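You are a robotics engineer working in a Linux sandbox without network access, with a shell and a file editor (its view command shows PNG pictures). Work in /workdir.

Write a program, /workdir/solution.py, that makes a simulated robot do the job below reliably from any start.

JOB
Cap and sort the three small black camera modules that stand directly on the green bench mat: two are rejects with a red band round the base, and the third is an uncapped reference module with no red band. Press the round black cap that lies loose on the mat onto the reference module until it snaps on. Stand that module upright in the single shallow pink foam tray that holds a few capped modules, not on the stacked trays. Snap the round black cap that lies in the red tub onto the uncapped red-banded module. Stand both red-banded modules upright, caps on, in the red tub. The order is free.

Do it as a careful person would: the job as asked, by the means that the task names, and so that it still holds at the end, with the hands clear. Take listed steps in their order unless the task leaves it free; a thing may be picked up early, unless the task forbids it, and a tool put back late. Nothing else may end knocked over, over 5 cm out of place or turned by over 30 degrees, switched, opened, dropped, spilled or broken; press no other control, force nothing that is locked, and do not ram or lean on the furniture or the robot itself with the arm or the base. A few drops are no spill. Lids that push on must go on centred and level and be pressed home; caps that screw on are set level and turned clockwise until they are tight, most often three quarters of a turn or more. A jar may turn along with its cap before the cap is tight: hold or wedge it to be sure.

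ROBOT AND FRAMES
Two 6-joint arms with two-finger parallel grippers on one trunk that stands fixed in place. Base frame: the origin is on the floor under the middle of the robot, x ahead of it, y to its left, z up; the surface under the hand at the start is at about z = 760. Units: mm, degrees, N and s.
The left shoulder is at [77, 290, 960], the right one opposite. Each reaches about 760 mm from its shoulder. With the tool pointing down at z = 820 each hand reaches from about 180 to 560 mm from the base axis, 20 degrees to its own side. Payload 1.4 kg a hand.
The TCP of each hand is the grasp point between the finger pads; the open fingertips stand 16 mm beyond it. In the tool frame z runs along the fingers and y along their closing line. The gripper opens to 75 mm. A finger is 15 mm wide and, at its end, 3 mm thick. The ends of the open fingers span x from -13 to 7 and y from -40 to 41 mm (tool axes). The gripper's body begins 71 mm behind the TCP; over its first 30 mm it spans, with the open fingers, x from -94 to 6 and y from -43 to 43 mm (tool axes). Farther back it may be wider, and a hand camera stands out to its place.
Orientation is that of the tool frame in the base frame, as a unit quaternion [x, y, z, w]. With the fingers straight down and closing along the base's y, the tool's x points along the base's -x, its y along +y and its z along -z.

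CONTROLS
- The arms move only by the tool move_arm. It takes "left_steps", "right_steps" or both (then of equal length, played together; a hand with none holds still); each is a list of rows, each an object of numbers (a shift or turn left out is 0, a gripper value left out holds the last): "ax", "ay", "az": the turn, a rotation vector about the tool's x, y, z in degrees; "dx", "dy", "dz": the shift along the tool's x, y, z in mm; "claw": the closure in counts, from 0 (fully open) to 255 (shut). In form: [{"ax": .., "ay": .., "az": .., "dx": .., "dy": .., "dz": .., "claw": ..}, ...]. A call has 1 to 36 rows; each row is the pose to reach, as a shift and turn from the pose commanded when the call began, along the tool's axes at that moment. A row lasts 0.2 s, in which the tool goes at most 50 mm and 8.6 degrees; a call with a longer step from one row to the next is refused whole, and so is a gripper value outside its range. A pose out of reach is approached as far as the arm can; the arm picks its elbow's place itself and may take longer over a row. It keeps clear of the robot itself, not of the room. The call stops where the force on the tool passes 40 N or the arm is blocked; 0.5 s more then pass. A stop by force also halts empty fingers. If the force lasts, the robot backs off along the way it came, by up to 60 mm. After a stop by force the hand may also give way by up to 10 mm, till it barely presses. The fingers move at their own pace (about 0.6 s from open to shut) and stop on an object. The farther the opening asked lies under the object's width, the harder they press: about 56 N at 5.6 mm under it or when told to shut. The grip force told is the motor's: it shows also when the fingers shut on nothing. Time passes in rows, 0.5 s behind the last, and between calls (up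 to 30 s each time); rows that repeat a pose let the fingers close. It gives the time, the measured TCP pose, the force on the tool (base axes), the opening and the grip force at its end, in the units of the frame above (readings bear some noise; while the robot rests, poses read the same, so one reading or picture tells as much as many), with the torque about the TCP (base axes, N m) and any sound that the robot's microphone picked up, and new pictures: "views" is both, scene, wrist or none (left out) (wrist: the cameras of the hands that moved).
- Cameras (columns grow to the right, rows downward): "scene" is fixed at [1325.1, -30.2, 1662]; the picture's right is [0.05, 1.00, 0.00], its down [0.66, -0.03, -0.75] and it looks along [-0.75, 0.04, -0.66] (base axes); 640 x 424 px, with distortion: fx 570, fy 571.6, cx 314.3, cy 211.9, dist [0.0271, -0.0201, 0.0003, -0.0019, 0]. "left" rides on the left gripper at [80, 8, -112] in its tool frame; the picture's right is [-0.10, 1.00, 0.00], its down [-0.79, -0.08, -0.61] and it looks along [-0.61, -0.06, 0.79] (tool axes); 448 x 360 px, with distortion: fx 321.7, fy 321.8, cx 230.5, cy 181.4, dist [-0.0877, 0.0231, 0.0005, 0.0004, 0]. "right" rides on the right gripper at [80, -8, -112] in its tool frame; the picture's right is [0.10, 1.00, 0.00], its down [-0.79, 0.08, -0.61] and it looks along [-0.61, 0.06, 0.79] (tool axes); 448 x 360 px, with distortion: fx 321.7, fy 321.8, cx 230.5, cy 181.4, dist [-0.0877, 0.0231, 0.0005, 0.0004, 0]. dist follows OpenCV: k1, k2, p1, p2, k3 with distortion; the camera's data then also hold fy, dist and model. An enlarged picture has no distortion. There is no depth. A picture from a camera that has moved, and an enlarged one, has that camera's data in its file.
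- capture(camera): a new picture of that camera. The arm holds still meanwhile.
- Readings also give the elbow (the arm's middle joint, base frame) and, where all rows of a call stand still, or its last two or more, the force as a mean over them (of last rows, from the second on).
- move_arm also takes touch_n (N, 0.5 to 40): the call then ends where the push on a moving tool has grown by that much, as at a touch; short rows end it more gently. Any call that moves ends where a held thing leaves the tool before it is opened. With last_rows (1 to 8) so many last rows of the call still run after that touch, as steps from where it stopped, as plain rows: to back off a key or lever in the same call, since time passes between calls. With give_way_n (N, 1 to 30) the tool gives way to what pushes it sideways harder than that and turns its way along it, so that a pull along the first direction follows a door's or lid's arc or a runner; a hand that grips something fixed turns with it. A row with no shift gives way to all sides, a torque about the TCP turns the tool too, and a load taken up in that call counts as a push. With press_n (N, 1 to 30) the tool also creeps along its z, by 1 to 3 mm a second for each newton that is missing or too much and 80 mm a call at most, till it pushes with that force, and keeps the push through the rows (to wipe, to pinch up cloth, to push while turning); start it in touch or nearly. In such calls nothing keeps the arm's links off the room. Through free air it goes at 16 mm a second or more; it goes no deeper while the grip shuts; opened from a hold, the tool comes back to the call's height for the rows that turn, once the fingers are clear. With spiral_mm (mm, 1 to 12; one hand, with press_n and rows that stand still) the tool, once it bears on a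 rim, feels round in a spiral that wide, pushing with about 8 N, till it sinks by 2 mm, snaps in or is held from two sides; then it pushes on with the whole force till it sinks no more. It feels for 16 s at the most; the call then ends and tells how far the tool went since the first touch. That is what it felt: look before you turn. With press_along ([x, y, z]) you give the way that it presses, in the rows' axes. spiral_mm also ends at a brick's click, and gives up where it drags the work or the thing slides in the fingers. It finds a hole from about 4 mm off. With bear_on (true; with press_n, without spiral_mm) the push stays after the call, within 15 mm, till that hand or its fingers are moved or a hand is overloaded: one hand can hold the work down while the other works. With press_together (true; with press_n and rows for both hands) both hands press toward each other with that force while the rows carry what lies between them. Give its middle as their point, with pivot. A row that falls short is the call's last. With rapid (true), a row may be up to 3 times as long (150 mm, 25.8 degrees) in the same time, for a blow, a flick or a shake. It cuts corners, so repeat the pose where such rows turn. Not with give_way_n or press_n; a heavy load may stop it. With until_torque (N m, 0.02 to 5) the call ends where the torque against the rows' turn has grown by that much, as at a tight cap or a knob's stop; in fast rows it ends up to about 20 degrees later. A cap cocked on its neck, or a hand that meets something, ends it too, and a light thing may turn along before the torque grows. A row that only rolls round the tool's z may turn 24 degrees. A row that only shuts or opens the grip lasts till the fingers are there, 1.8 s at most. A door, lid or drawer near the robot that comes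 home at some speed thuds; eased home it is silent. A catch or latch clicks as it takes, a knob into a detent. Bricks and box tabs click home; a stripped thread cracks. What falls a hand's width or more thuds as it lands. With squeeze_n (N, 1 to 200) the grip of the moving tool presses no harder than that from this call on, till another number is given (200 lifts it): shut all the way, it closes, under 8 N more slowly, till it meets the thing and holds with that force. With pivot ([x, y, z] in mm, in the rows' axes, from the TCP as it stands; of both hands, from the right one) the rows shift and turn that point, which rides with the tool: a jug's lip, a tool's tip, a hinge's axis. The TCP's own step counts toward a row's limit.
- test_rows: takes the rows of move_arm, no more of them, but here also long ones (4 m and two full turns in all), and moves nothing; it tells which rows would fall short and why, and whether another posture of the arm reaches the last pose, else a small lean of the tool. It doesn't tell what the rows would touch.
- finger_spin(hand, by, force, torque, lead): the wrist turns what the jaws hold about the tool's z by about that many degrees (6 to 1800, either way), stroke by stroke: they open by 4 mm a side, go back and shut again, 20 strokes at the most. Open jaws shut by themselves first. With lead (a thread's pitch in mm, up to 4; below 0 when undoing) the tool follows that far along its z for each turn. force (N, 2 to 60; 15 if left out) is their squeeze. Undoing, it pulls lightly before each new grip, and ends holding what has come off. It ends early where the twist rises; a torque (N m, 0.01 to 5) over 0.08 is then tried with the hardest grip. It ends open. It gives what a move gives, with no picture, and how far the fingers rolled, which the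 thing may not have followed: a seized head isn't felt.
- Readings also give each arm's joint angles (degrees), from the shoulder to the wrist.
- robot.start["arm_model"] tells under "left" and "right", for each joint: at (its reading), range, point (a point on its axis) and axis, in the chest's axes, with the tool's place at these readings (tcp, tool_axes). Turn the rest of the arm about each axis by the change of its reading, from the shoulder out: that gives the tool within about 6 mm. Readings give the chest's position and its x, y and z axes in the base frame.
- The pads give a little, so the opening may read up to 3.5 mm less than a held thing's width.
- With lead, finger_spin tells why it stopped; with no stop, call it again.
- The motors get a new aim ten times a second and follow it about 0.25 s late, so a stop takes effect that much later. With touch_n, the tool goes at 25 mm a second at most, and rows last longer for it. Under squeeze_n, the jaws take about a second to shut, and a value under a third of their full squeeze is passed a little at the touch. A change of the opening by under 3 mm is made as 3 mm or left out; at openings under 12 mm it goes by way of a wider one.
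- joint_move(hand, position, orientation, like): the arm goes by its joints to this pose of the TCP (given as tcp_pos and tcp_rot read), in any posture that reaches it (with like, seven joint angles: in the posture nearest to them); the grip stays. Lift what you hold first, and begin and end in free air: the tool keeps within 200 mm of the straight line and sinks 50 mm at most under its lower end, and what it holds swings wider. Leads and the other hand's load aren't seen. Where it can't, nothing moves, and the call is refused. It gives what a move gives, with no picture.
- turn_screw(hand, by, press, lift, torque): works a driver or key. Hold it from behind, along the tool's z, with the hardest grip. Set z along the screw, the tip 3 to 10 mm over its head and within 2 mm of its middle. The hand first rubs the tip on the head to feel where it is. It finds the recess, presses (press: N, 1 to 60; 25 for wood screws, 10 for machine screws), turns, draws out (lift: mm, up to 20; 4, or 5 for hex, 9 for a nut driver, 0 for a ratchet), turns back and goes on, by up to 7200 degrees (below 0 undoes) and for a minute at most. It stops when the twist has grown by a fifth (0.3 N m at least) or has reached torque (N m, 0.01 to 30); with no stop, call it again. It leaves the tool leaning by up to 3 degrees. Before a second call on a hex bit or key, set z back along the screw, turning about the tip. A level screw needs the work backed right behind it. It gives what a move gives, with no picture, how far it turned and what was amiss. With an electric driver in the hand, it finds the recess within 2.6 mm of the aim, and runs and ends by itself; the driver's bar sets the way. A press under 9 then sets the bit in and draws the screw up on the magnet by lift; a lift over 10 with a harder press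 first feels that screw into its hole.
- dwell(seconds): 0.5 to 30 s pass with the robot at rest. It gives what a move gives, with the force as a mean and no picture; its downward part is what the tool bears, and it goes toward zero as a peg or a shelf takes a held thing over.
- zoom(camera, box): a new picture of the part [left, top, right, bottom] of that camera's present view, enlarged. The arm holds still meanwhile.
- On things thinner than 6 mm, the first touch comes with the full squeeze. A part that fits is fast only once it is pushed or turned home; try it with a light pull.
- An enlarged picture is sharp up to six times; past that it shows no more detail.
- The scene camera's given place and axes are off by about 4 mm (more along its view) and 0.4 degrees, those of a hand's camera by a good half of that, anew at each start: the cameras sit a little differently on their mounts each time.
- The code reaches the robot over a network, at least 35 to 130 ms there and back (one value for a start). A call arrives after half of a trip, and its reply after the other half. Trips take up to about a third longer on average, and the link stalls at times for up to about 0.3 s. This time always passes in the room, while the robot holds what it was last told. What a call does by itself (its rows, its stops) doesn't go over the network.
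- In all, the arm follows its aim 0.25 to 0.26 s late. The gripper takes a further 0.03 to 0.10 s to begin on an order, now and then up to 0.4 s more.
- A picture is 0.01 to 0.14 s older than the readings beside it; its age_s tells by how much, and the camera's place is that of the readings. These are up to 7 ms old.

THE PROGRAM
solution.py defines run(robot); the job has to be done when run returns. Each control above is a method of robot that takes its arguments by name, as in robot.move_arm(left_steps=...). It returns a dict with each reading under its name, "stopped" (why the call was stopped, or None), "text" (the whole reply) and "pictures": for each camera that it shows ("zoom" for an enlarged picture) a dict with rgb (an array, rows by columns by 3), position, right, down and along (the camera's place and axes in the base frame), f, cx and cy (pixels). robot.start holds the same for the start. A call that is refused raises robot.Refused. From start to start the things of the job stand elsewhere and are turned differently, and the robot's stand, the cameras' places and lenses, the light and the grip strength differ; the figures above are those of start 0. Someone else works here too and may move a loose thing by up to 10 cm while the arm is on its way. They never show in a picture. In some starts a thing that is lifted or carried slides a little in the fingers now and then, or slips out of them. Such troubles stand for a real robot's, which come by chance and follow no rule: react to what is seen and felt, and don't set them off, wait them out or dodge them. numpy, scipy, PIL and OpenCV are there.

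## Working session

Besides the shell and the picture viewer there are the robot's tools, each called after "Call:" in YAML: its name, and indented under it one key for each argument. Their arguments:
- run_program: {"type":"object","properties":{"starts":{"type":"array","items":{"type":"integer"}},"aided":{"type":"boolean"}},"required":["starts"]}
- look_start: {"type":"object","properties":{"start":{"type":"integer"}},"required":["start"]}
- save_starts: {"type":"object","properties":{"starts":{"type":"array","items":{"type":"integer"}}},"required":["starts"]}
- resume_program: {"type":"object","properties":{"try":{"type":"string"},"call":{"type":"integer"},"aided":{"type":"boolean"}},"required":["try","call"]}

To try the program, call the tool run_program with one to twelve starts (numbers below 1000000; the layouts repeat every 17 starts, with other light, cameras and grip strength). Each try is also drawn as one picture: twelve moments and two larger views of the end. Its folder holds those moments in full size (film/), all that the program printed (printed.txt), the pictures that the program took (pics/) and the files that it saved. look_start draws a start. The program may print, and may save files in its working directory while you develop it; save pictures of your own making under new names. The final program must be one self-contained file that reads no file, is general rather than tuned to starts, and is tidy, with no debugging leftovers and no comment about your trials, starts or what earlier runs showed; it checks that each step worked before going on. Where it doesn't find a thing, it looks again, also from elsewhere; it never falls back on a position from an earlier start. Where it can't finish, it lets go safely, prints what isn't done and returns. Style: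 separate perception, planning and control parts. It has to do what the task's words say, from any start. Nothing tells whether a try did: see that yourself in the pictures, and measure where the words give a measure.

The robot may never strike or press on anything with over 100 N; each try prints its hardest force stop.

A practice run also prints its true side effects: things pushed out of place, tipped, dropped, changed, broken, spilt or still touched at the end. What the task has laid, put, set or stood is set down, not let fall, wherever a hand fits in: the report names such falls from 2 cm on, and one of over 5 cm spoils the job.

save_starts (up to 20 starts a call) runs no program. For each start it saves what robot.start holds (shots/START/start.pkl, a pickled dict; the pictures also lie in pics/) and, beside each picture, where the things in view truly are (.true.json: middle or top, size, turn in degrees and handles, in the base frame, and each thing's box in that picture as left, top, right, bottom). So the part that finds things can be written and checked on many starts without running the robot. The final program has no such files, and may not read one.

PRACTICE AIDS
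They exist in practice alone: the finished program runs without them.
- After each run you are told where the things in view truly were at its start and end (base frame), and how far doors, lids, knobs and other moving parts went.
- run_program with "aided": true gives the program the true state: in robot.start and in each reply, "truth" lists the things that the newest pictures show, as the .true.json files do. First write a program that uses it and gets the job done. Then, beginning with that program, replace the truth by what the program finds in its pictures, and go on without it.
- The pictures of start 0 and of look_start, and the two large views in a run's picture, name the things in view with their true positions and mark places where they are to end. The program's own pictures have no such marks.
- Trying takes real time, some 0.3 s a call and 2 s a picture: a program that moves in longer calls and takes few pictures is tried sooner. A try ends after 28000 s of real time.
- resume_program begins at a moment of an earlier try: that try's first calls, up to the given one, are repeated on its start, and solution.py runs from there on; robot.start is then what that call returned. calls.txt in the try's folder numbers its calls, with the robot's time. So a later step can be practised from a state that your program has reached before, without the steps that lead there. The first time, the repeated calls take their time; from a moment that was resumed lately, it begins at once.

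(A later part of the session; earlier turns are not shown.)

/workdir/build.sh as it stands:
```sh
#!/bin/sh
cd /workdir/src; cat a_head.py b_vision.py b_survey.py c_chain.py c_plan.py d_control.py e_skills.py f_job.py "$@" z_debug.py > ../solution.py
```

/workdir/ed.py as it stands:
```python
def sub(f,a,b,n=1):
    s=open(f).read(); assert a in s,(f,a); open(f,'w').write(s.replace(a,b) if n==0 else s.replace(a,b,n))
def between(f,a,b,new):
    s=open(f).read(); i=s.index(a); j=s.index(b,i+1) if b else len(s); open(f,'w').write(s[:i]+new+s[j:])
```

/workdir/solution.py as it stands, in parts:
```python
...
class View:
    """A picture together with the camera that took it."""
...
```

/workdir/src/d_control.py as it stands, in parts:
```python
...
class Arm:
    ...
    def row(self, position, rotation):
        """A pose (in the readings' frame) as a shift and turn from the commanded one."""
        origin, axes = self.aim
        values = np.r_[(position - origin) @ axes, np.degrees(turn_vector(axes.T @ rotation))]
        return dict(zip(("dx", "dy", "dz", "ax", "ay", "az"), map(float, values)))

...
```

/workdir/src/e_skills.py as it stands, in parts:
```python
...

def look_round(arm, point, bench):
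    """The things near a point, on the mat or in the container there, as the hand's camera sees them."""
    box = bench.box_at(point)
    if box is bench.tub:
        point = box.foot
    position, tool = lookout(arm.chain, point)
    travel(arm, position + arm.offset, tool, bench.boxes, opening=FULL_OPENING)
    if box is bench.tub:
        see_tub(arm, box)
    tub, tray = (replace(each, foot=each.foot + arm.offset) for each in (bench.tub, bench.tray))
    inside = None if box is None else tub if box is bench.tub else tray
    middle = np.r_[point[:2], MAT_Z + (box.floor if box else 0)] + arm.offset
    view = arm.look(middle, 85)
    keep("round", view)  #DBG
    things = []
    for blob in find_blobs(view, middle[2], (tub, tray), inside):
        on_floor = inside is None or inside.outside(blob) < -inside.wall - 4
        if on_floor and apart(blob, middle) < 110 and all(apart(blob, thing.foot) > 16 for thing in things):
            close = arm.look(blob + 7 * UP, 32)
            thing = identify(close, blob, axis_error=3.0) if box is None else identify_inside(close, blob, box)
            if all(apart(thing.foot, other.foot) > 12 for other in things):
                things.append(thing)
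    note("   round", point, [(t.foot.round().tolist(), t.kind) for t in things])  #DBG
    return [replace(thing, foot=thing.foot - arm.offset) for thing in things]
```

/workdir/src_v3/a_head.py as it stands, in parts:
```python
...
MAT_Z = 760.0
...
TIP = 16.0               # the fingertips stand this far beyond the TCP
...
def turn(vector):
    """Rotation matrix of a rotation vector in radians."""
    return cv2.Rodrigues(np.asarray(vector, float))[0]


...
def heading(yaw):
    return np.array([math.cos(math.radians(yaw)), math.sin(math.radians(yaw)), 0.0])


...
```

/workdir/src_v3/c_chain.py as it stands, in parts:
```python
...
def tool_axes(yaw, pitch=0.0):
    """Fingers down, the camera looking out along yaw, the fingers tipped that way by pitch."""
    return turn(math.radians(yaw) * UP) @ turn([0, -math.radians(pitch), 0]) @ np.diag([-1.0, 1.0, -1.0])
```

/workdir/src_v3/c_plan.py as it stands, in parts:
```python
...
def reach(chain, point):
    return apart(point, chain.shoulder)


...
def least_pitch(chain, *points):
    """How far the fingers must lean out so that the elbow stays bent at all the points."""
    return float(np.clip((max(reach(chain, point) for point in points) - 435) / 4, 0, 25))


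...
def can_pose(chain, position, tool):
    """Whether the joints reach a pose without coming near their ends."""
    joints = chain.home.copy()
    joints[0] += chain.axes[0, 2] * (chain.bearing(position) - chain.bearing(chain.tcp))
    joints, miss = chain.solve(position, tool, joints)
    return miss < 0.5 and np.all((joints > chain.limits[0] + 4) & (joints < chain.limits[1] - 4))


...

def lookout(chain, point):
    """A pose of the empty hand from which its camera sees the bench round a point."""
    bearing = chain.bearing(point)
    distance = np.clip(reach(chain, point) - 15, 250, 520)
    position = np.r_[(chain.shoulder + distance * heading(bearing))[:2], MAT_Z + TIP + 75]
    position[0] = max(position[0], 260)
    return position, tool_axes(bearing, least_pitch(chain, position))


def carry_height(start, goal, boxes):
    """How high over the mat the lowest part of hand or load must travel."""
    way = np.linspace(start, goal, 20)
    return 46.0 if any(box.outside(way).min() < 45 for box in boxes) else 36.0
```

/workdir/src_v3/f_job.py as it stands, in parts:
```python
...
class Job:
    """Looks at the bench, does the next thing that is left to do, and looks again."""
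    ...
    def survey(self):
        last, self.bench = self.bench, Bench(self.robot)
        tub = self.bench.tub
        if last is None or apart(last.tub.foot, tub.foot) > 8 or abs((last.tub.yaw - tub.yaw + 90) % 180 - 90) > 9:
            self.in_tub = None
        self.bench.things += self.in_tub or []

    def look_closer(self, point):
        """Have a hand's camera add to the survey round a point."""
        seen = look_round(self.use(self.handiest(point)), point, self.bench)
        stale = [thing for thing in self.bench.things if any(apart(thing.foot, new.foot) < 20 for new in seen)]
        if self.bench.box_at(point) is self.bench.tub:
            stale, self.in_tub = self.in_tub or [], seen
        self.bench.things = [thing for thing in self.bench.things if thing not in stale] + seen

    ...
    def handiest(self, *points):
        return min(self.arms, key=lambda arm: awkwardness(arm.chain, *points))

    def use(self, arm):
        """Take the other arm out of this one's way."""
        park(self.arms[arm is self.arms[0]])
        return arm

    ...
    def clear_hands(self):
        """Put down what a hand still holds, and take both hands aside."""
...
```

View /tmp/v.png

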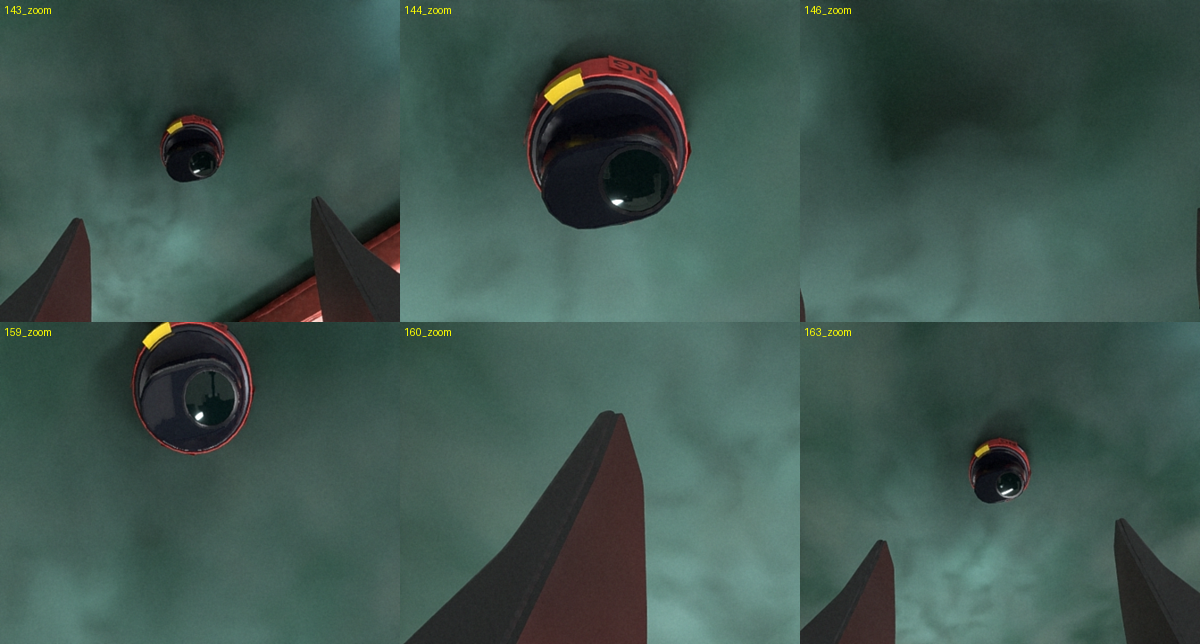

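Call:
run_program:
  starts: [2013,2014,2015,2016,2017,48271,193939,512021,700417,865433,77777,31337]

```text
start 2013: the program ran to its end; ended at 199 s after 215 calls; force stops 0; side effects: none; picture: runs/023_start2013/film.png
truly, at the start (base frame, mm): reference module middle [320.0, 40.0, 770.0], turned -160.0 degrees; foam work tray top [650.0, 99.0, 768.0], turned -90.0 degrees; red-banded reject module middle [310.0, -39.0, 770.0], turned 133.0 degrees; reject tub top [363.0, -223.0, 763.0], turned -68.0 degrees; red-banded reject module middle [300.0, -100.0, 770.0], turned -90.0 degrees; round cap middle [363.0, -223.0, 770.0], turned -68.0 degrees; reject tub middle [363.0, -223.0, 777.0], turned -68.0 degrees; round cap middle [360.0, 150.0, 766.0], turned -90.0 degrees; round cap middle [300.0, -100.0, 777.0], turned -90.0 degrees; round cap middle [507.0, -51.0, 785.0], turned 80.0 degrees; camera module middle [507.0, -51.0, 778.0], turned 80.0 degrees; round cap middle [539.0, -53.0, 785.0], turned -140.0 degrees; round cap middle [514.0, -16.0, 785.0], turned -150.0 degrees; camera module middle [539.0, -53.0, 778.0], turned -140.0 degrees; camera module middle [514.0, -16.0, 778.0], turned -150.0 degrees; camera module middle [627.0, -203.0, 823.0], turned -88.0 degrees
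truly, at the end (base frame, mm): reference module middle [655.0, 121.0, 778.0], turned -129.0 degrees; foam work tray top [650.0, 99.0, 768.0], turned -90.0 degrees; red-banded reject module middle [338.0, -230.0, 774.0], turned 97.0 degrees; reject tub top [363.0, -223.0, 763.0], turned -68.0 degrees; red-banded reject module middle [375.0, -219.0, 774.0], turned -117.0 degrees; round cap middle [338.0, -230.0, 781.0], turned -70.0 degrees; reject tub middle [363.0, -223.0, 777.0], turned -68.0 degrees; round cap middle [375.0, -219.0, 781.0], turned -117.0 degrees; oval cover middle [527.0, -450.0, 769.0], turned -109.0 degrees; oval cover middle [527.0, -481.0, 769.0], turned -73.0 degrees; oval cover middle [527.0, -515.0, 769.0], turned -66.0 degrees; oval cover middle [564.0, -449.0, 769.0], turned -98.0 degrees; cover dish middle [545.0, -500.0, 768.0], turned -90.0 degrees; oval cover middle [564.0, -483.0, 769.0], turned -96.0 degrees; oval cover middle [527.0, -552.0, 769.0], turned -76.0 degrees; camera module middle [626.0, -304.0, 823.0], turned -93.0 degrees
Done: the reference module stands in the foam tray and both rejects in the red tub.

start 2014: the program ran to its end; ended at 212 s after 231 calls; force stops 0; side effects: none; picture: runs/023_start2014/film.png
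truly, at the start (base frame, mm): reference module middle [364.0, 91.0, 770.0], turned 176.0 degrees; foam work tray top [700.0, 99.0, 768.0], turned -90.0 degrees; red-banded reject module middle [377.0, -44.0, 770.0], turned 177.0 degrees; reject tub top [416.0, -287.0, 763.0], turned 59.0 degrees; red-banded reject module middle [350.0, -100.0, 770.0], turned -90.0 degrees; round cap middle [350.0, -100.0, 777.0], turned -90.0 degrees; round cap middle [416.0, -287.0, 770.0], turned 59.0 degrees; reject tub middle [416.0, -287.0, 777.0], turned 59.0 degrees; round cap middle [557.0, -51.0, 785.0], turned 80.0 degrees; camera module middle [557.0, -51.0, 778.0], turned 80.0 degrees; round cap middle [410.0, 150.0, 766.0], turned -90.0 degrees; round cap middle [564.0, -16.0, 785.0], turned -150.0 degrees; round cap middle [589.0, -53.0, 785.0], turned -140.0 degrees; camera module middle [564.0, -16.0, 778.0], turned -150.0 degrees; camera module middle [589.0, -53.0, 778.0], turned -140.0 degrees; round cap middle [598.0, -8.0, 785.0], turned -145.0 degrees
truly, at the end (base frame, mm): reference module middle [659.0, 163.0, 778.0], turned -163.0 degrees; foam work tray top [700.0, 99.0, 768.0], turned -90.0 degrees; red-banded reject module middle [393.0, -273.0, 774.0], turned 111.0 degrees; reject tub top [416.0, -287.0, 763.0], turned 59.0 degrees; red-banded reject module middle [423.0, -296.0, 774.0], turned -155.0 degrees; round cap middle [393.0, -273.0, 781.0], turned 68.0 degrees; round cap middle [423.0, -296.0, 781.0], turned -155.0 degrees; reject tub middle [416.0, -287.0, 777.0], turned 59.0 degrees; oval cover middle [577.0, -450.0, 769.0], turned -109.0 degrees; oval cover middle [577.0, -481.0, 769.0], turned -73.0 degrees; oval cover middle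 [577.0, -515.0, 769.0], turned -66.0 degrees; oval cover middle [614.0, -449.0, 769.0], turned -98.0 degrees; cover dish middle [595.0, -500.0, 768.0], turned -90.0 degrees; oval cover middle [577.0, -552.0, 769.0], turned -76.0 degrees; oval cover middle [614.0, -483.0, 769.0], turned -96.0 degrees
Done: the reference module stands in the foam tray and both rejects in the red tub.

start 2015: the program ran to its end; ended at 235 s after 237 calls; force stops 0; side effects: none; picture: runs/023_start2015/film.png
truly, at the start (base frame, mm): reference module middle [378.0, 150.0, 770.0], turned 46.0 degrees; foam work tray top [650.0, 49.0, 768.0], turned -90.0 degrees; red-banded reject module middle [277.0, -36.0, 770.0], turned 33.0 degrees; reject tub top [297.0, -245.0, 763.0], turned 122.0 degrees; red-banded reject module middle [300.0, -150.0, 770.0], turned -90.0 degrees; round cap middle [300.0, -150.0, 777.0], turned -90.0 degrees; round cap middle [297.0, -245.0, 770.0], turned 122.0 degrees; reject tub middle [297.0, -245.0, 777.0], turned 122.0 degrees; round cap middle [507.0, -101.0, 785.0], turned 80.0 degrees; camera module middle [507.0, -101.0, 778.0], turned 80.0 degrees; round cap middle [514.0, -66.0, 785.0], turned -150.0 degrees; camera module middle [514.0, -66.0, 778.0], turned -150.0 degrees; round cap middle [539.0, -103.0, 785.0], turned -140.0 degrees; camera module middle [539.0, -103.0, 778.0], turned -140.0 degrees; round cap middle [548.0, -58.0, 785.0], turned -145.0 degrees; camera module middle [700.0, 401.0, 958.0], turned 139.0 degrees
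truly, at the end (base frame, mm): reference module middle [643.0, 107.0, 778.0], turned 56.0 degrees; foam work tray top [650.0, 49.0, 768.0], turned -90.0 degrees; red-banded reject module middle [275.0, -258.0, 774.0], turned 0.0 degrees; reject tub top [297.0, -245.0, 763.0], turned 122.0 degrees; red-banded reject module middle [307.0, -239.0, 774.0], turned -150.0 degrees; round cap middle [275.0, -258.0, 781.0], turned 110.0 degrees; round cap middle [307.0, -239.0, 781.0], turned -150.0 degrees; reject tub middle [297.0, -245.0, 777.0], turned 122.0 degrees; oval cover middle [527.0, -500.0, 769.0], turned -109.0 degrees; round cap middle [507.0, -101.0, 785.0], turned 80.0 degrees; camera module middle [507.0, -101.0, 778.0], turned 80.0 degrees; oval cover middle [527.0, -531.0, 769.0], turned -73.0 degrees; oval cover middle [564.0, -499.0, 769.0], turned -98.0 degrees; round cap middle [539.0, -103.0, 785.0], turned -140.0 degrees; camera module middle [627.0, -320.0, 823.0], turned -87.0 degrees; camera module middle [626.0, -354.0, 823.0], turned -93.0 degrees
Done: the reference module stands in the foam tray and both rejects in the red tub.

start 2016: the program ran to its end; ended at 292 s after 306 calls; force stops 0; side effects: none; picture: runs/023_start2016/film.png
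truly, at the start (base frame, mm): reference module middle [244.0, -1.0, 770.0], turned -77.0 degrees; foam work tray top [665.0, 129.0, 768.0], turned -92.0 degrees; red-banded reject module middle [346.0, -32.0, 770.0], turned 139.0 degrees; reject tub top [356.0, -242.0, 763.0], turned -122.0 degrees; red-banded reject module middle [300.0, -100.0, 770.0], turned -90.0 degrees; round cap middle [360.0, 150.0, 766.0], turned -90.0 degrees; round cap middle [300.0, -100.0, 777.0], turned -90.0 degrees; round cap middle [526.0, 17.0, 785.0], turned -152.0 degrees; camera module middle [526.0, 17.0, 778.0], turned -152.0 degrees; round cap middle [518.0, -18.0, 785.0], turned 78.0 degrees; camera module middle [518.0, -18.0, 778.0], turned 78.0 degrees; round cap middle [356.0, -242.0, 770.0], turned -122.0 degrees; reject tub middle [356.0, -242.0, 777.0], turned -122.0 degrees; round cap middle [560.0, 24.0, 785.0], turned -147.0 degrees; camera module middle [560.0, 24.0, 778.0], turned -147.0 degrees; round cap middle [550.0, -20.0, 785.0], turned -142.0 degrees
truly, at the end (base frame, mm): reference module middle [662.0, 155.0, 778.0], turned -43.0 degrees; foam work tray top [665.0, 129.0, 768.0], turned -92.0 degrees; red-banded reject module middle [339.0, -227.0, 774.0], turned 63.0 degrees; reject tub top [356.0, -242.0, 763.0], turned -122.0 degrees; red-banded reject module middle [366.0, -251.0, 774.0], turned -161.0 degrees; round cap middle [339.0, -227.0, 781.0], turned -113.0 degrees; round cap middle [366.0, -251.0, 781.0], turned -161.0 degrees; reject tub middle [356.0, -242.0, 777.0], turned -122.0 degrees; oval cover middle [527.0, -450.0, 769.0], turned -109.0 degrees; oval cover middle [527.0, -481.0, 769.0], turned -73.0 degrees; oval cover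 middle [527.0, -515.0, 769.0], turned -66.0 degrees; oval cover middle [564.0, -449.0, 769.0], turned -98.0 degrees; cover dish middle [545.0, -500.0, 768.0], turned -90.0 degrees; oval cover middle [564.0, -483.0, 769.0], turned -96.0 degrees; oval cover middle [527.0, -552.0, 769.0], turned -76.0 degrees; camera module middle [626.0, -304.0, 823.0], turned -93.0 degrees
Done: the reference module stands in the foam tray and both rejects in the red tub.

start 2017: the program ran to its end; ended at 345 s after 371 calls; force stops 0; side effects: none; picture: runs/023_start2017/film.png
truly, at the start (base frame, mm): reference module middle [257.0, 50.0, 770.0], turned -102.0 degrees; foam work tray top [650.0, 99.0, 768.0], turned -90.0 degrees; red-banded reject module middle [231.0, -75.0, 770.0], turned 120.0 degrees; reject tub top [295.0, -250.0, 763.0], turned -81.0 degrees; red-banded reject module middle [300.0, -100.0, 770.0], turned -90.0 degrees; round cap middle [300.0, -100.0, 777.0], turned -90.0 degrees; round cap middle [360.0, 150.0, 766.0], turned -90.0 degrees; round cap middle [295.0, -250.0, 770.0], turned -81.0 degrees; reject tub middle [295.0, -250.0, 777.0], turned -81.0 degrees; round cap middle [507.0, -51.0, 785.0], turned 80.0 degrees; round cap middle [514.0, -16.0, 785.0], turned -150.0 degrees; camera module middle [507.0, -51.0, 778.0], turned 80.0 degrees; camera module middle [514.0, -16.0, 778.0], turned -150.0 degrees; round cap middle [548.0, -8.0, 785.0], turned -145.0 degrees; round cap middle [539.0, -53.0, 785.0], turned -140.0 degrees; camera module middle [548.0, -8.0, 778.0], turned -145.0 degrees
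truly, at the end (base frame, mm): reference module middle [652.0, 134.0, 778.0], turned -57.0 degrees; foam work tray top [650.0, 99.0, 768.0], turned -90.0 degrees; red-banded reject module middle [270.0, -258.0, 774.0], turned 74.0 degrees; reject tub top [295.0, -250.0, 763.0], turned -81.0 degrees; red-banded reject module middle [309.0, -249.0, 774.0], turned -119.0 degrees; round cap middle [270.0, -258.0, 781.0], turned -90.0 degrees; round cap middle [309.0, -249.0, 781.0], turned -119.0 degrees; reject tub middle [295.0, -250.0, 777.0], turned -81.0 degrees; oval cover middle [527.0, -450.0, 769.0], turned -109.0 degrees; oval cover middle [527.0, -481.0, 769.0], turned -73.0 degrees; oval cover middle [527.0, -515.0, 769.0], turned -66.0 degrees; oval cover middle [564.0, -449.0, 769.0], turned -98.0 degrees; cover dish middle [545.0, -500.0, 768.0], turned -90.0 degrees; oval cover middle [564.0, -483.0, 769.0], turned -96.0 degrees; oval cover middle [527.0, -552.0, 769.0], turned -76.0 degrees; camera module middle [626.0, -304.0, 823.0], turned -93.0 degrees
Setback: a thing is nowhere to be found
Setback: a thing is nowhere to be found
Setback: a thing is nowhere to be found
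Done: the reference module stands in the foam tray and both rejects in the red tub.

start 48271: the program ran to its end; ended at 205 s after 237 calls; force stops 0; side effects: none; picture: runs/023_start48271/film.png
truly, at the start (base frame, mm): reference module middle [364.0, 91.0, 770.0], turned 176.0 degrees; foam work tray top [700.0, 99.0, 768.0], turned -90.0 degrees; red-banded reject module middle [377.0, -44.0, 770.0], turned 177.0 degrees; reject tub top [416.0, -287.0, 763.0], turned 59.0 degrees; red-banded reject module middle [350.0, -100.0, 770.0], turned -90.0 degrees; round cap middle [410.0, 150.0, 766.0], turned -90.0 degrees; round cap middle [350.0, -100.0, 777.0], turned -90.0 degrees; round cap middle [416.0, -287.0, 770.0], turned 59.0 degrees; reject tub middle [416.0, -287.0, 777.0], turned 59.0 degrees; round cap middle [564.0, -16.0, 785.0], turned -150.0 degrees; camera module middle [564.0, -16.0, 778.0], turned -150.0 degrees; round cap middle [557.0, -51.0, 785.0], turned 80.0 degrees; camera module middle [557.0, -51.0, 778.0], turned 80.0 degrees; round cap middle [598.0, -8.0, 785.0], turned -145.0 degrees; camera module middle [598.0, -8.0, 778.0], turned -145.0 degrees; round cap middle [589.0, -53.0, 785.0], turned -140.0 degrees
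truly, at the end (base frame, mm): reference module middle [657.0, 165.0, 778.0], turned -164.0 degrees; foam work tray top [700.0, 99.0, 768.0], turned -90.0 degrees; red-banded reject module middle [393.0, -271.0, 774.0], turned 112.0 degrees; reject tub top [416.0, -287.0, 763.0], turned 59.0 degrees; red-banded reject module middle [426.0, -297.0, 774.0], turned -161.0 degrees; round cap middle [393.0, -271.0, 781.0], turned 69.0 degrees; round cap middle [426.0, -297.0, 781.0], turned -161.0 degrees; reject tub middle [416.0, -287.0, 777.0], turned 59.0 degrees; oval cover middle [577.0, -450.0, 769.0], turned -109.0 degrees; oval cover middle [577.0, -481.0, 769.0], turned -73.0 degrees; oval cover middle [577.0, -515.0, 769.0], turned -66.0 degrees; oval cover middle [614.0, -449.0, 769.0], turned -98.0 degrees; cover dish middle [595.0, -500.0, 768.0], turned -90.0 degrees; oval cover middle [577.0, -552.0, 769.0], turned -76.0 degrees; oval cover middle [614.0, -483.0, 769.0], turned -96.0 degrees
Done: the reference module stands in the foam tray and both rejects in the red tub.

start 193939: the program ran to its end; ended at 265 s after 269 calls; force stops 0; side effects: none; picture: runs/023_start193939/film.png
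truly, at the start (base frame, mm): reference module middle [283.0, -23.0, 770.0], turned -170.0 degrees; foam work tray top [700.0, 49.0, 768.0], turned -90.0 degrees; red-banded reject module middle [423.0, -175.0, 770.0], turned 143.0 degrees; reject tub top [432.0, -269.0, 763.0], turned 85.0 degrees; red-banded reject module middle [350.0, -150.0, 770.0], turned -90.0 degrees; round cap middle [350.0, -150.0, 777.0], turned -90.0 degrees; round cap middle [432.0, -269.0, 770.0], turned 85.0 degrees; reject tub middle [432.0, -269.0, 777.0], turned 85.0 degrees; round cap middle [410.0, 100.0, 766.0], turned -90.0 degrees; round cap middle [557.0, -101.0, 785.0], turned 80.0 degrees; camera module middle [557.0, -101.0, 778.0], turned 80.0 degrees; round cap middle [564.0, -66.0, 785.0], turned -150.0 degrees; round cap middle [589.0, -103.0, 785.0], turned -140.0 degrees; camera module middle [564.0, -66.0, 778.0], turned -150.0 degrees; camera module middle [589.0, -103.0, 778.0], turned -140.0 degrees; round cap middle [598.0, -58.0, 785.0], turned -145.0 degrees
truly, at the end (base frame, mm): reference module middle [646.0, 132.0, 778.0], turned -130.0 degrees; foam work tray top [700.0, 49.0, 768.0], turned -90.0 degrees; red-banded reject module middle [406.0, -269.0, 774.0], turned 129.0 degrees; reject tub top [432.0, -269.0, 763.0], turned 85.0 degrees; red-banded reject module middle [445.0, -272.0, 774.0], turned -121.0 degrees; round cap middle [406.0, -269.0, 781.0], turned 98.0 degrees; reject tub middle [432.0, -269.0, 777.0], turned 85.0 degrees; round cap middle [445.0, -272.0, 781.0], turned -121.0 degrees; oval cover middle [577.0, -500.0, 769.0], turned -109.0 degrees; round cap middle [557.0, -101.0, 785.0], turned 80.0 degrees; camera module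 middle [557.0, -101.0, 778.0], turned 80.0 degrees; oval cover middle [577.0, -531.0, 769.0], turned -72.0 degrees; oval cover middle [577.0, -565.0, 769.0], turned -66.0 degrees; oval cover middle [614.0, -499.0, 769.0], turned -98.0 degrees; round cap middle [589.0, -103.0, 785.0], turned -140.0 degrees
Done: the reference module stands in the foam tray and both rejects in the red tub.

start 512021: the program ran to its end; ended at 253 s after 411 calls; force stops 0; side effects: none; picture: runs/023_start512021/film.png
truly, at the start (base frame, mm): reference module middle [257.0, 122.0, 770.0], turned 173.0 degrees; foam work tray top [689.0, 176.0, 768.0], turned 91.0 degrees; red-banded reject module middle [374.0, 153.0, 770.0], turned 2.0 degrees; reject tub top [279.0, -191.0, 763.0], turned -130.0 degrees; red-banded reject module middle [300.0, -50.0, 770.0], turned -90.0 degrees; round cap middle [300.0, -50.0, 777.0], turned -90.0 degrees; round cap middle [279.0, -191.0, 770.0], turned -130.0 degrees; reject tub middle [279.0, -191.0, 777.0], turned -130.0 degrees; round cap middle [360.0, 200.0, 766.0], turned -90.0 degrees; round cap middle [472.0, 12.0, 785.0], turned -9.0 degrees; camera module middle [472.0, 12.0, 778.0], turned -9.0 degrees; round cap middle [465.0, 285.0, 785.0], turned 116.0 degrees; round cap middle [465.0, 311.0, 785.0], turned -29.0 degrees; round cap middle [498.0, 9.0, 785.0], turned 11.0 degrees; camera module middle [465.0, 285.0, 778.0], turned 116.0 degrees; camera module middle [498.0, 9.0, 778.0], turned 11.0 degrees
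truly, at the end (base frame, mm): reference module middle [655.0, 174.0, 778.0], turned -165.0 degrees; foam work tray top [689.0, 176.0, 768.0], turned 91.0 degrees; red-banded reject module middle [259.0, -177.0, 774.0], turned -107.0 degrees; reject tub top [279.0, -191.0, 763.0], turned -130.0 degrees; red-banded reject module middle [289.0, -200.0, 774.0], turned -165.0 degrees; round cap middle [289.0, -200.0, 781.0], turned -165.0 degrees; round cap middle [259.0, -177.0, 781.0], turned -119.0 degrees; reject tub middle [279.0, -191.0, 777.0], turned -130.0 degrees; round cap middle [465.0, 311.0, 785.0], turned -29.0 degrees; round cap middle [465.0, 285.0, 785.0], turned 116.0 degrees; camera module middle [465.0, 285.0, 778.0], turned 116.0 degrees; round cap middle [481.0, 332.0, 785.0], turned -4.0 degrees; camera module middle [481.0, 332.0, 778.0], turned -4.0 degrees; round cap middle [491.0, 307.0, 785.0], turned 31.0 degrees; camera module middle [491.0, 307.0, 778.0], turned 31.0 degrees; round cap middle [511.0, 332.0, 785.0], turned -39.0 degrees
Done: the reference module stands in the foam tray and both rejects in the red tub.

start 700417: the program ran to its end; ended at 218 s after 238 calls; force stops 0; side effects: none; picture: runs/023_start700417/film.png
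truly, at the start (base frame, mm): reference module middle [267.0, 84.0, 770.0], turned 11.0 degrees; foam work tray top [650.0, 99.0, 768.0], turned -90.0 degrees; red-banded reject module middle [376.0, -73.0, 770.0], turned -65.0 degrees; reject tub top [305.0, -185.0, 763.0], turned -81.0 degrees; red-banded reject module middle [300.0, -100.0, 770.0], turned -90.0 degrees; round cap middle [300.0, -100.0, 777.0], turned -90.0 degrees; round cap middle [360.0, 150.0, 766.0], turned -90.0 degrees; round cap middle [305.0, -185.0, 770.0], turned -81.0 degrees; reject tub middle [305.0, -185.0, 777.0], turned -81.0 degrees; round cap middle [507.0, -51.0, 785.0], turned 80.0 degrees; camera module middle [507.0, -51.0, 778.0], turned 80.0 degrees; round cap middle [514.0, -16.0, 785.0], turned -150.0 degrees; camera module middle [514.0, -16.0, 778.0], turned -150.0 degrees; round cap middle [539.0, -53.0, 785.0], turned -140.0 degrees; camera module middle [539.0, -53.0, 778.0], turned -140.0 degrees; round cap middle [548.0, -8.0, 785.0], turned -145.0 degrees
truly, at the end (base frame, mm): reference module middle [668.0, 132.0, 778.0], turned 44.0 degrees; foam work tray top [650.0, 99.0, 768.0], turned -90.0 degrees; red-banded reject module middle [280.0, -191.0, 774.0], turned -101.0 degrees; reject tub top [305.0, -185.0, 763.0], turned -81.0 degrees; red-banded reject module middle [318.0, -187.0, 774.0], turned -120.0 degrees; round cap middle [280.0, -191.0, 781.0], turned -72.0 degrees; round cap middle [318.0, -187.0, 781.0], turned -120.0 degrees; reject tub middle [305.0, -185.0, 777.0], turned -81.0 degrees; oval cover middle [527.0, -450.0, 769.0], turned -109.0 degrees; oval cover middle [527.0, -481.0, 769.0], turned -73.0 degrees; oval cover middle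 [527.0, -515.0, 769.0], turned -66.0 degrees; oval cover middle [564.0, -449.0, 769.0], turned -98.0 degrees; cover dish middle [545.0, -500.0, 768.0], turned -90.0 degrees; oval cover middle [564.0, -483.0, 769.0], turned -96.0 degrees; oval cover middle [527.0, -552.0, 769.0], turned -76.0 degrees; camera module middle [626.0, -304.0, 823.0], turned -93.0 degrees
Done: the reference module stands in the foam tray and both rejects in the red tub.

start 865433: the program ran to its end; ended at 224 s after 246 calls; force stops 0; side effects: none; picture: runs/023_start865433/film.png
truly, at the start (base frame, mm): reference module middle [277.0, 150.0, 770.0], turned -53.0 degrees; foam work tray top [650.0, 99.0, 768.0], turned -90.0 degrees; red-banded reject module middle [239.0, -73.0, 770.0], turned 16.0 degrees; reject tub top [386.0, -232.0, 763.0], turned -28.0 degrees; red-banded reject module middle [300.0, -100.0, 770.0], turned -90.0 degrees; round cap middle [360.0, 150.0, 766.0], turned -90.0 degrees; round cap middle [386.0, -232.0, 770.0], turned -28.0 degrees; round cap middle [300.0, -100.0, 777.0], turned -90.0 degrees; reject tub middle [386.0, -232.0, 777.0], turned -28.0 degrees; round cap middle [507.0, -51.0, 785.0], turned 80.0 degrees; camera module middle [507.0, -51.0, 778.0], turned 80.0 degrees; round cap middle [539.0, -53.0, 785.0], turned -140.0 degrees; round cap middle [514.0, -16.0, 785.0], turned -150.0 degrees; camera module middle [539.0, -53.0, 778.0], turned -140.0 degrees; camera module middle [514.0, -16.0, 778.0], turned -150.0 degrees; round cap middle [548.0, -8.0, 785.0], turned -145.0 degrees
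truly, at the end (base frame, mm): reference module middle [650.0, 138.0, 778.0], turned -32.0 degrees; foam work tray top [650.0, 99.0, 768.0], turned -90.0 degrees; red-banded reject module middle [376.0, -256.0, 774.0], turned 19.0 degrees; reject tub top [386.0, -232.0, 763.0], turned -28.0 degrees; red-banded reject module middle [391.0, -220.0, 774.0], turned -72.0 degrees; round cap middle [376.0, -256.0, 781.0], turned -41.0 degrees; reject tub middle [386.0, -232.0, 777.0], turned -28.0 degrees; round cap middle [391.0, -220.0, 781.0], turned -72.0 degrees; oval cover middle [527.0, -450.0, 769.0], turned -109.0 degrees; oval cover middle [527.0, -481.0, 769.0], turned -73.0 degrees; oval cover middle [527.0, -515.0, 769.0], turned -66.0 degrees; oval cover middle [564.0, -449.0, 769.0], turned -98.0 degrees; cover dish middle [545.0, -500.0, 768.0], turned -90.0 degrees; oval cover middle [564.0, -483.0, 769.0], turned -96.0 degrees; oval cover middle [527.0, -552.0, 769.0], turned -76.0 degrees; camera module middle [626.0, -304.0, 823.0], turned -93.0 degrees
Done: the reference module stands in the foam tray and both rejects in the red tub.

start 77777: the program ran to its end; ended at 217 s after 254 calls; force stops 0; side effects: none; picture: runs/023_start77777/film.png
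truly, at the start (base frame, mm): reference module middle [325.0, -110.0, 770.0], turned 179.0 degrees; foam work tray top [641.0, 67.0, 768.0], turned -87.0 degrees; red-banded reject module middle [349.0, -29.0, 770.0], turned -38.0 degrees; reject tub top [305.0, -307.0, 763.0], turned 95.0 degrees; red-banded reject module middle [300.0, -150.0, 770.0], turned -90.0 degrees; round cap middle [360.0, 100.0, 766.0], turned -90.0 degrees; round cap middle [300.0, -150.0, 777.0], turned -90.0 degrees; round cap middle [305.0, -307.0, 770.0], turned 95.0 degrees; reject tub middle [305.0, -307.0, 777.0], turned 95.0 degrees; round cap middle [511.0, -55.0, 785.0], turned -147.0 degrees; camera module middle [511.0, -55.0, 778.0], turned -147.0 degrees; round cap middle [506.0, -90.0, 785.0], turned 83.0 degrees; round cap middle [544.0, -45.0, 785.0], turned -142.0 degrees; camera module middle [506.0, -90.0, 778.0], turned 83.0 degrees; camera module middle [544.0, -45.0, 778.0], turned -142.0 degrees; round cap middle [538.0, -91.0, 785.0], turned -137.0 degrees
truly, at the end (base frame, mm): reference module middle [636.0, 77.0, 778.0], turned -88.0 degrees; foam work tray top [641.0, 67.0, 768.0], turned -87.0 degrees; red-banded reject module middle [279.0, -311.0, 774.0], turned -83.0 degrees; reject tub top [305.0, -307.0, 763.0], turned 95.0 degrees; red-banded reject module middle [317.0, -306.0, 774.0], turned -124.0 degrees; round cap middle [279.0, -311.0, 781.0], turned 90.0 degrees; round cap middle [317.0, -306.0, 781.0], turned -124.0 degrees; reject tub middle [305.0, -307.0, 777.0], turned 95.0 degrees; oval cover middle [527.0, -500.0, 769.0], turned -109.0 degrees; round cap middle [506.0, -90.0, 785.0], turned 83.0 degrees; oval cover middle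 [527.0, -531.0, 769.0], turned -73.0 degrees; camera module middle [506.0, -90.0, 778.0], turned 83.0 degrees; oval cover middle [564.0, -499.0, 769.0], turned -98.0 degrees; camera module middle [627.0, -320.0, 823.0], turned -87.0 degrees; oval cover middle [527.0, -565.0, 769.0], turned -66.0 degrees; camera module middle [626.0, -354.0, 823.0], turned -93.0 degrees
Done: the reference module stands in the foam tray and both rejects in the red tub.

start 31337: the program ran to its end; ended at 247 s after 420 calls; force stops 0; side effects: none; picture: runs/023_start31337/film.png
truly, at the start (base frame, mm): reference module middle [326.0, -1.0, 770.0], turned -1.0 degrees; foam work tray top [650.0, 99.0, 768.0], turned -90.0 degrees; red-banded reject module middle [365.0, 82.0, 770.0], turned -30.0 degrees; reject tub top [318.0, -222.0, 763.0], turned 96.0 degrees; red-banded reject module middle [300.0, -100.0, 770.0], turned -90.0 degrees; round cap middle [300.0, -100.0, 777.0], turned -90.0 degrees; round cap middle [318.0, -222.0, 770.0], turned 96.0 degrees; reject tub middle [318.0, -222.0, 777.0], turned 96.0 degrees; round cap middle [360.0, 150.0, 766.0], turned -90.0 degrees; round cap middle [507.0, -51.0, 785.0], turned 80.0 degrees; camera module middle [507.0, -51.0, 778.0], turned 80.0 degrees; round cap middle [514.0, -16.0, 785.0], turned -150.0 degrees; camera module middle [514.0, -16.0, 778.0], turned -150.0 degrees; round cap middle [539.0, -53.0, 785.0], turned -140.0 degrees; camera module middle [539.0, -53.0, 778.0], turned -140.0 degrees; round cap middle [548.0, -8.0, 785.0], turned -145.0 degrees
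truly, at the end (base frame, mm): reference module middle [646.0, 143.0, 778.0], turned 32.0 degrees; foam work tray top [650.0, 99.0, 768.0], turned -90.0 degrees; red-banded reject module middle [293.0, -225.0, 774.0], turned -83.0 degrees; reject tub top [318.0, -222.0, 763.0], turned 96.0 degrees; red-banded reject module middle [331.0, -222.0, 774.0], turned -113.0 degrees; round cap middle [293.0, -225.0, 781.0], turned 107.0 degrees; round cap middle [331.0, -222.0, 781.0], turned -113.0 degrees; reject tub middle [318.0, -222.0, 777.0], turned 96.0 degrees; oval cover middle [527.0, -450.0, 769.0], turned -109.0 degrees; oval cover middle [527.0, -481.0, 769.0], turned -73.0 degrees; oval cover middle [527.0, -515.0, 769.0], turned -66.0 degrees; oval cover middle [564.0, -449.0, 769.0], turned -98.0 degrees; cover dish middle [545.0, -500.0, 768.0], turned -90.0 degrees; oval cover middle [564.0, -483.0, 769.0], turned -96.0 degrees; oval cover middle [527.0, -552.0, 769.0], turned -76.0 degrees; camera module middle [626.0, -304.0, 823.0], turned -93.0 degrees
Done: the reference module stands in the foam tray and both rejects in the red tub.
```

```bash
cd /workdir; grep capture runs/023_start2017/calls.txt | awk '{printf "%s@%s ", $1,$2}'; echo; ls runs/023_start2017/pics | grep -E "(scene|left|right).png" | tr '\n' ' '
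```

```text
3@5.4 69@64.0 105@102.5 114@106.9 123@112.8 165@151.7 178@164.5 186@169.7 203@185.1 215@197.0 222@202.2 258@240.3 263@243.8 270@248.7 302@283.4 307@287.1 314@291.9 348@329.0 353@332.6 360@337.7 365@341.4 
000_left.png 000_right.png 000_scene.png 004_scene.png 080_scene.png 122_scene.png 131_scene.png 141_right.png 188_right.png 202_scene.png 210_right.png 229_right.png 242_scene.png 249_right.png 288_right.png 293_scene.png 300_right.png 334_right.png 339_scene.png 346_right.png 382_right.png 387_scene.png 394_right.png 399_scene.png 
```

View /workdir/runs/023_start2017/film.png

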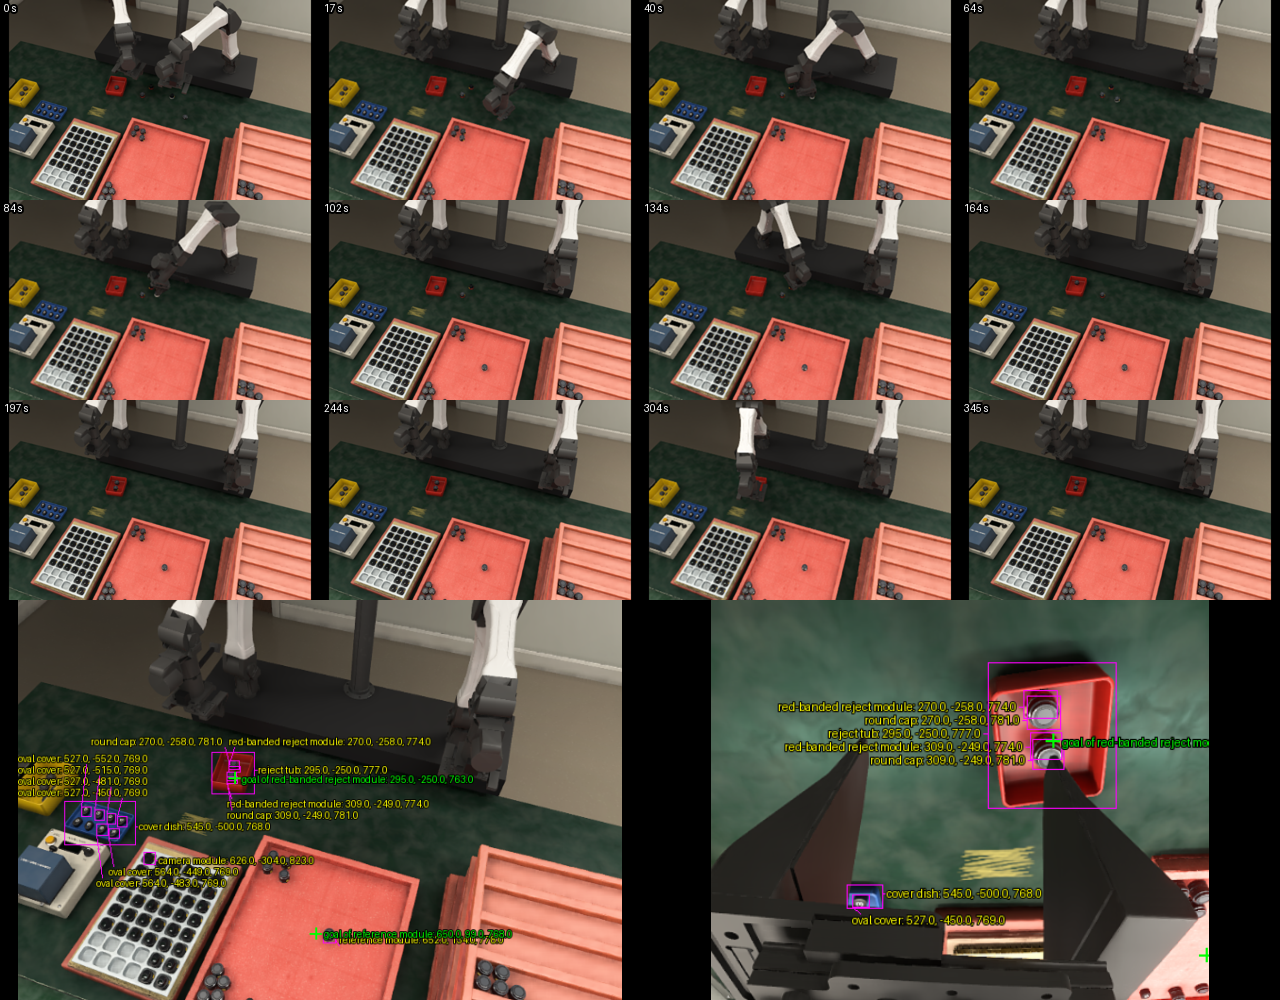

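```bash
cd /workdir; ls runs/023_start2017/pics | grep png | awk -F_ '$1>=249 && $1<=256 || $1>=394' | tr '\n' ' '; cat > t_tub2.py <<'E'
import sys, json, numpy as np, cv2
from PIL import Image
import solution as S
def load(p):
    j=json.load(open(p+'.json')); j['rgb']=np.array(Image.open(p+'.png').convert('RGB')); return S.View(j)
if __name__=='__main__':
    d=sys.argv[1]; ids=sys.argv[2].split(',')
    W,H=448,360; im=Image.new('RGB',(W*3,H*((len(ids)+2)//3)))
    import glob
    for i,n in enumerate(ids):
        f=glob.glob(f'{d}/pics/{n}_*.png')
        if f: im.paste(Image.open(f[0]).convert('RGB').resize((W,H)),(W*(i%3),H*(i//3)))
    im.save('/tmp/v.png')
E
python t_tub2.py runs/023_start2017 250,251,252,395,396,397
```

```text
249_right.png 250_zoom.png 251_zoom.png 252_zoom.png 254_zoom.png 255_zoom.png 394_right.png 395_zoom.png 396_zoom.png 397_zoom.png 399_scene.png 400_zoom.png 401_zoom.png 402_zoom.png 403_zoom.png 404_zoom.png 405_zoom.png 
```

View /tmp/v.png

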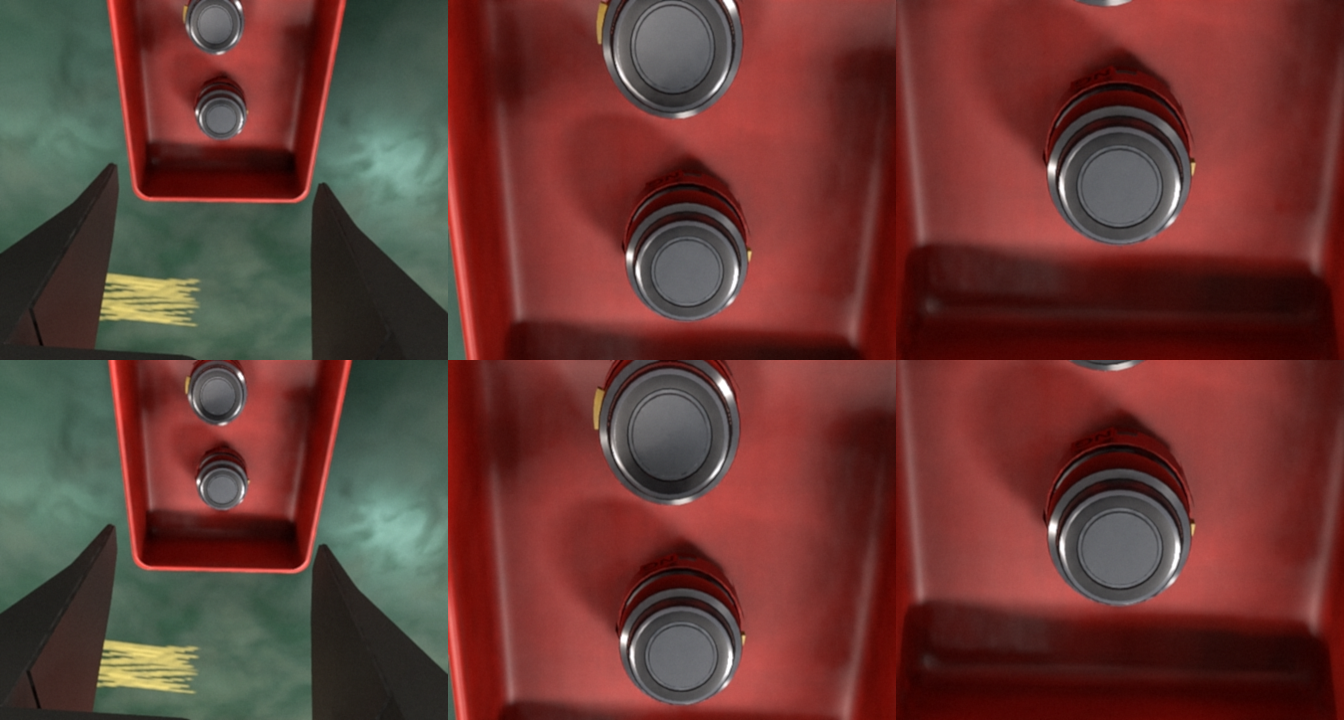

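```bash
cd /workdir; python - <<'E'
from ed import *
between('src/c_plan.py', "def lookout(chain, point):", "def carry_height", '''def lookout(chain, point, twist):
    """A pose of the empty hand, turned about its fingers by twist, from which it sees round a point."""
    bearing = chain.bearing(point)
    distance = np.clip(reach(chain, point) - 15, 190, 520)
    position = np.r_[(chain.shoulder + distance * heading(bearing))[:2], MAT_Z + TIP + 75]
    position[0] = max(position[0], 260)
    return position, tool_axes(bearing, least_pitch(chain, position)) @ turn([0, 0, math.radians(twist)])


''')
sub('src/e_skills.py', "def look_round(arm, point, bench):", "def look_round(arm, point, bench, twist):")
sub('src/e_skills.py', "lookout(arm.chain, point)", "lookout(arm.chain, point, twist)")
sub('src/f_job.py', """        seen = look_round(self.use(self.handiest(point)), point, self.bench)
""", """        twist = (0, 30, -30)[self.failures % 3]
        seen = look_round(self.use(self.handiest(point)), point, self.bench, twist)
""")
E
cat > src/x_look.py <<'E'
def run(robot):
    job = Job(robot); job.clear_hands(); job.survey()
    for arm in job.arms:
        bad = []
        for x in (230, 270, 330, 400, 470):
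            for y in range(-360, 300, 65):
                p = np.array([x, y, MAT_Z])
                if job.handiest(p) is not arm: continue
                for tw in (0, 30, -30):
                    pos, tool = lookout(arm.chain, p, tw)
                    t = robot.test_rows(**{arm.side + "_steps": [arm.row(pos, tool)]})["text"]
                    ok = can_pose(arm.chain, pos, tool)
                    if not ok or "would meet" in t or "short" in t.replace("none", ""): bad.append((x, y, tw, ok, t[:90]))
        print(arm.side, len(bad), bad[:6])
    for f in (0, 1, 2):
        job.failures = f
        job.look_closer(job.bench.tub.foot)
        print(f, [(t.foot.round().tolist(), t.kind) for t in job.in_tub])
        job.clear_hands()
E
./build.sh x_look.py
```

```text
(no output)
```

Call:
resume_program:
  try: "runs/023_start2017"
  call: 214

```text
start 2017: the program crashed; ended at 197 s after 0 calls; force stops 0; side effects: none; picture: runs/024_start2017/film.png
truly, at the start (base frame, mm): reference module middle [257.0, 50.0, 770.0], turned -102.0 degrees; foam work tray top [650.0, 99.0, 768.0], turned -90.0 degrees; red-banded reject module middle [231.0, -75.0, 770.0], turned 120.0 degrees; reject tub top [295.0, -250.0, 763.0], turned -81.0 degrees; red-banded reject module middle [300.0, -100.0, 770.0], turned -90.0 degrees; round cap middle [300.0, -100.0, 777.0], turned -90.0 degrees; round cap middle [360.0, 150.0, 766.0], turned -90.0 degrees; round cap middle [295.0, -250.0, 770.0], turned -81.0 degrees; reject tub middle [295.0, -250.0, 777.0], turned -81.0 degrees; round cap middle [507.0, -51.0, 785.0], turned 80.0 degrees; round cap middle [514.0, -16.0, 785.0], turned -150.0 degrees; camera module middle [507.0,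 -51.0, 778.0], turned 80.0 degrees; camera module middle [514.0, -16.0, 778.0], turned -150.0 degrees; round cap middle [548.0, -8.0, 785.0], turned -145.0 degrees; round cap middle [539.0, -53.0, 785.0], turned -140.0 degrees; camera module middle [548.0, -8.0, 778.0], turned -145.0 degrees
truly, at the end (base frame, mm): reference module middle [652.0, 134.0, 778.0], turned -57.0 degrees; foam work tray top [650.0, 99.0, 768.0], turned -90.0 degrees; red-banded reject module middle [270.0, -258.0, 774.0], turned 74.0 degrees; reject tub top [295.0, -250.0, 763.0], turned -81.0 degrees; red-banded reject module middle [309.0, -249.0, 774.0], turned -119.0 degrees; round cap middle [270.0, -258.0, 781.0], turned -90.0 degrees; round cap middle [309.0, -249.0, 781.0], turned -119.0 degrees; reject tub middle [295.0, -250.0, 777.0], turned -81.0 degrees; oval cover middle [527.0, -450.0, 769.0], turned -109.0 degrees; oval cover middle [527.0, -481.0, 769.0], turned -73.0 degrees; oval cover middle [527.0, -515.0, 769.0], turned -66.0 degrees; oval cover middle [564.0, -449.0, 769.0], turned -98.0 degrees; cover dish middle [545.0, -500.0, 768.0], turned -90.0 degrees; oval cover middle [564.0, -483.0, 769.0], turned -96.0 degrees; oval cover middle [527.0, -552.0, 769.0], turned -76.0 degrees; camera module middle [626.0, -304.0, 823.0], turned -93.0 degrees
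Traceback (most recent call last):
  File "solution.py", line 1682, in run
    _run(robot)
    ~~~~^^^^^^^
  File "solution.py", line 1631, in run
    job = Job(robot); job.clear_hands(); job.survey()
  File "solution.py", line 1394, in __init__
    self.arms = [Arm(robot, "left"), Arm(robot, "right")]
                 ~~~^^^^^^^^^^^^^^^
  File "solution.py", line 887, in __init__
    self.lens = View(robot.start["pictures"][side])
                     ~~~~~~~~~~~~~~~~~~~~~~~^^^^^^
KeyError: 'left'
```

```bash
cd /workdir; sed -i 's/^    job = Job(robot); job.clear_hands/    for s in ("left", "right"): robot.start["pictures"][s] = robot.capture(camera=s)["pictures"][s]\n    job = Job(robot)\n    for arm in job.arms: arm.anchored = False; arm.anchor()\n    job.clear_hands/' src/x_look.py; head -6 src/x_look.py; ./build.sh x_look.py
```

```text
def run(robot):
    for s in ("left", "right"): robot.start["pictures"][s] = robot.capture(camera=s)["pictures"][s]
    job = Job(robot)
    for arm in job.arms: arm.anchored = False; arm.anchor()
    job.clear_hands(); job.survey()
    for arm in job.arms:
```

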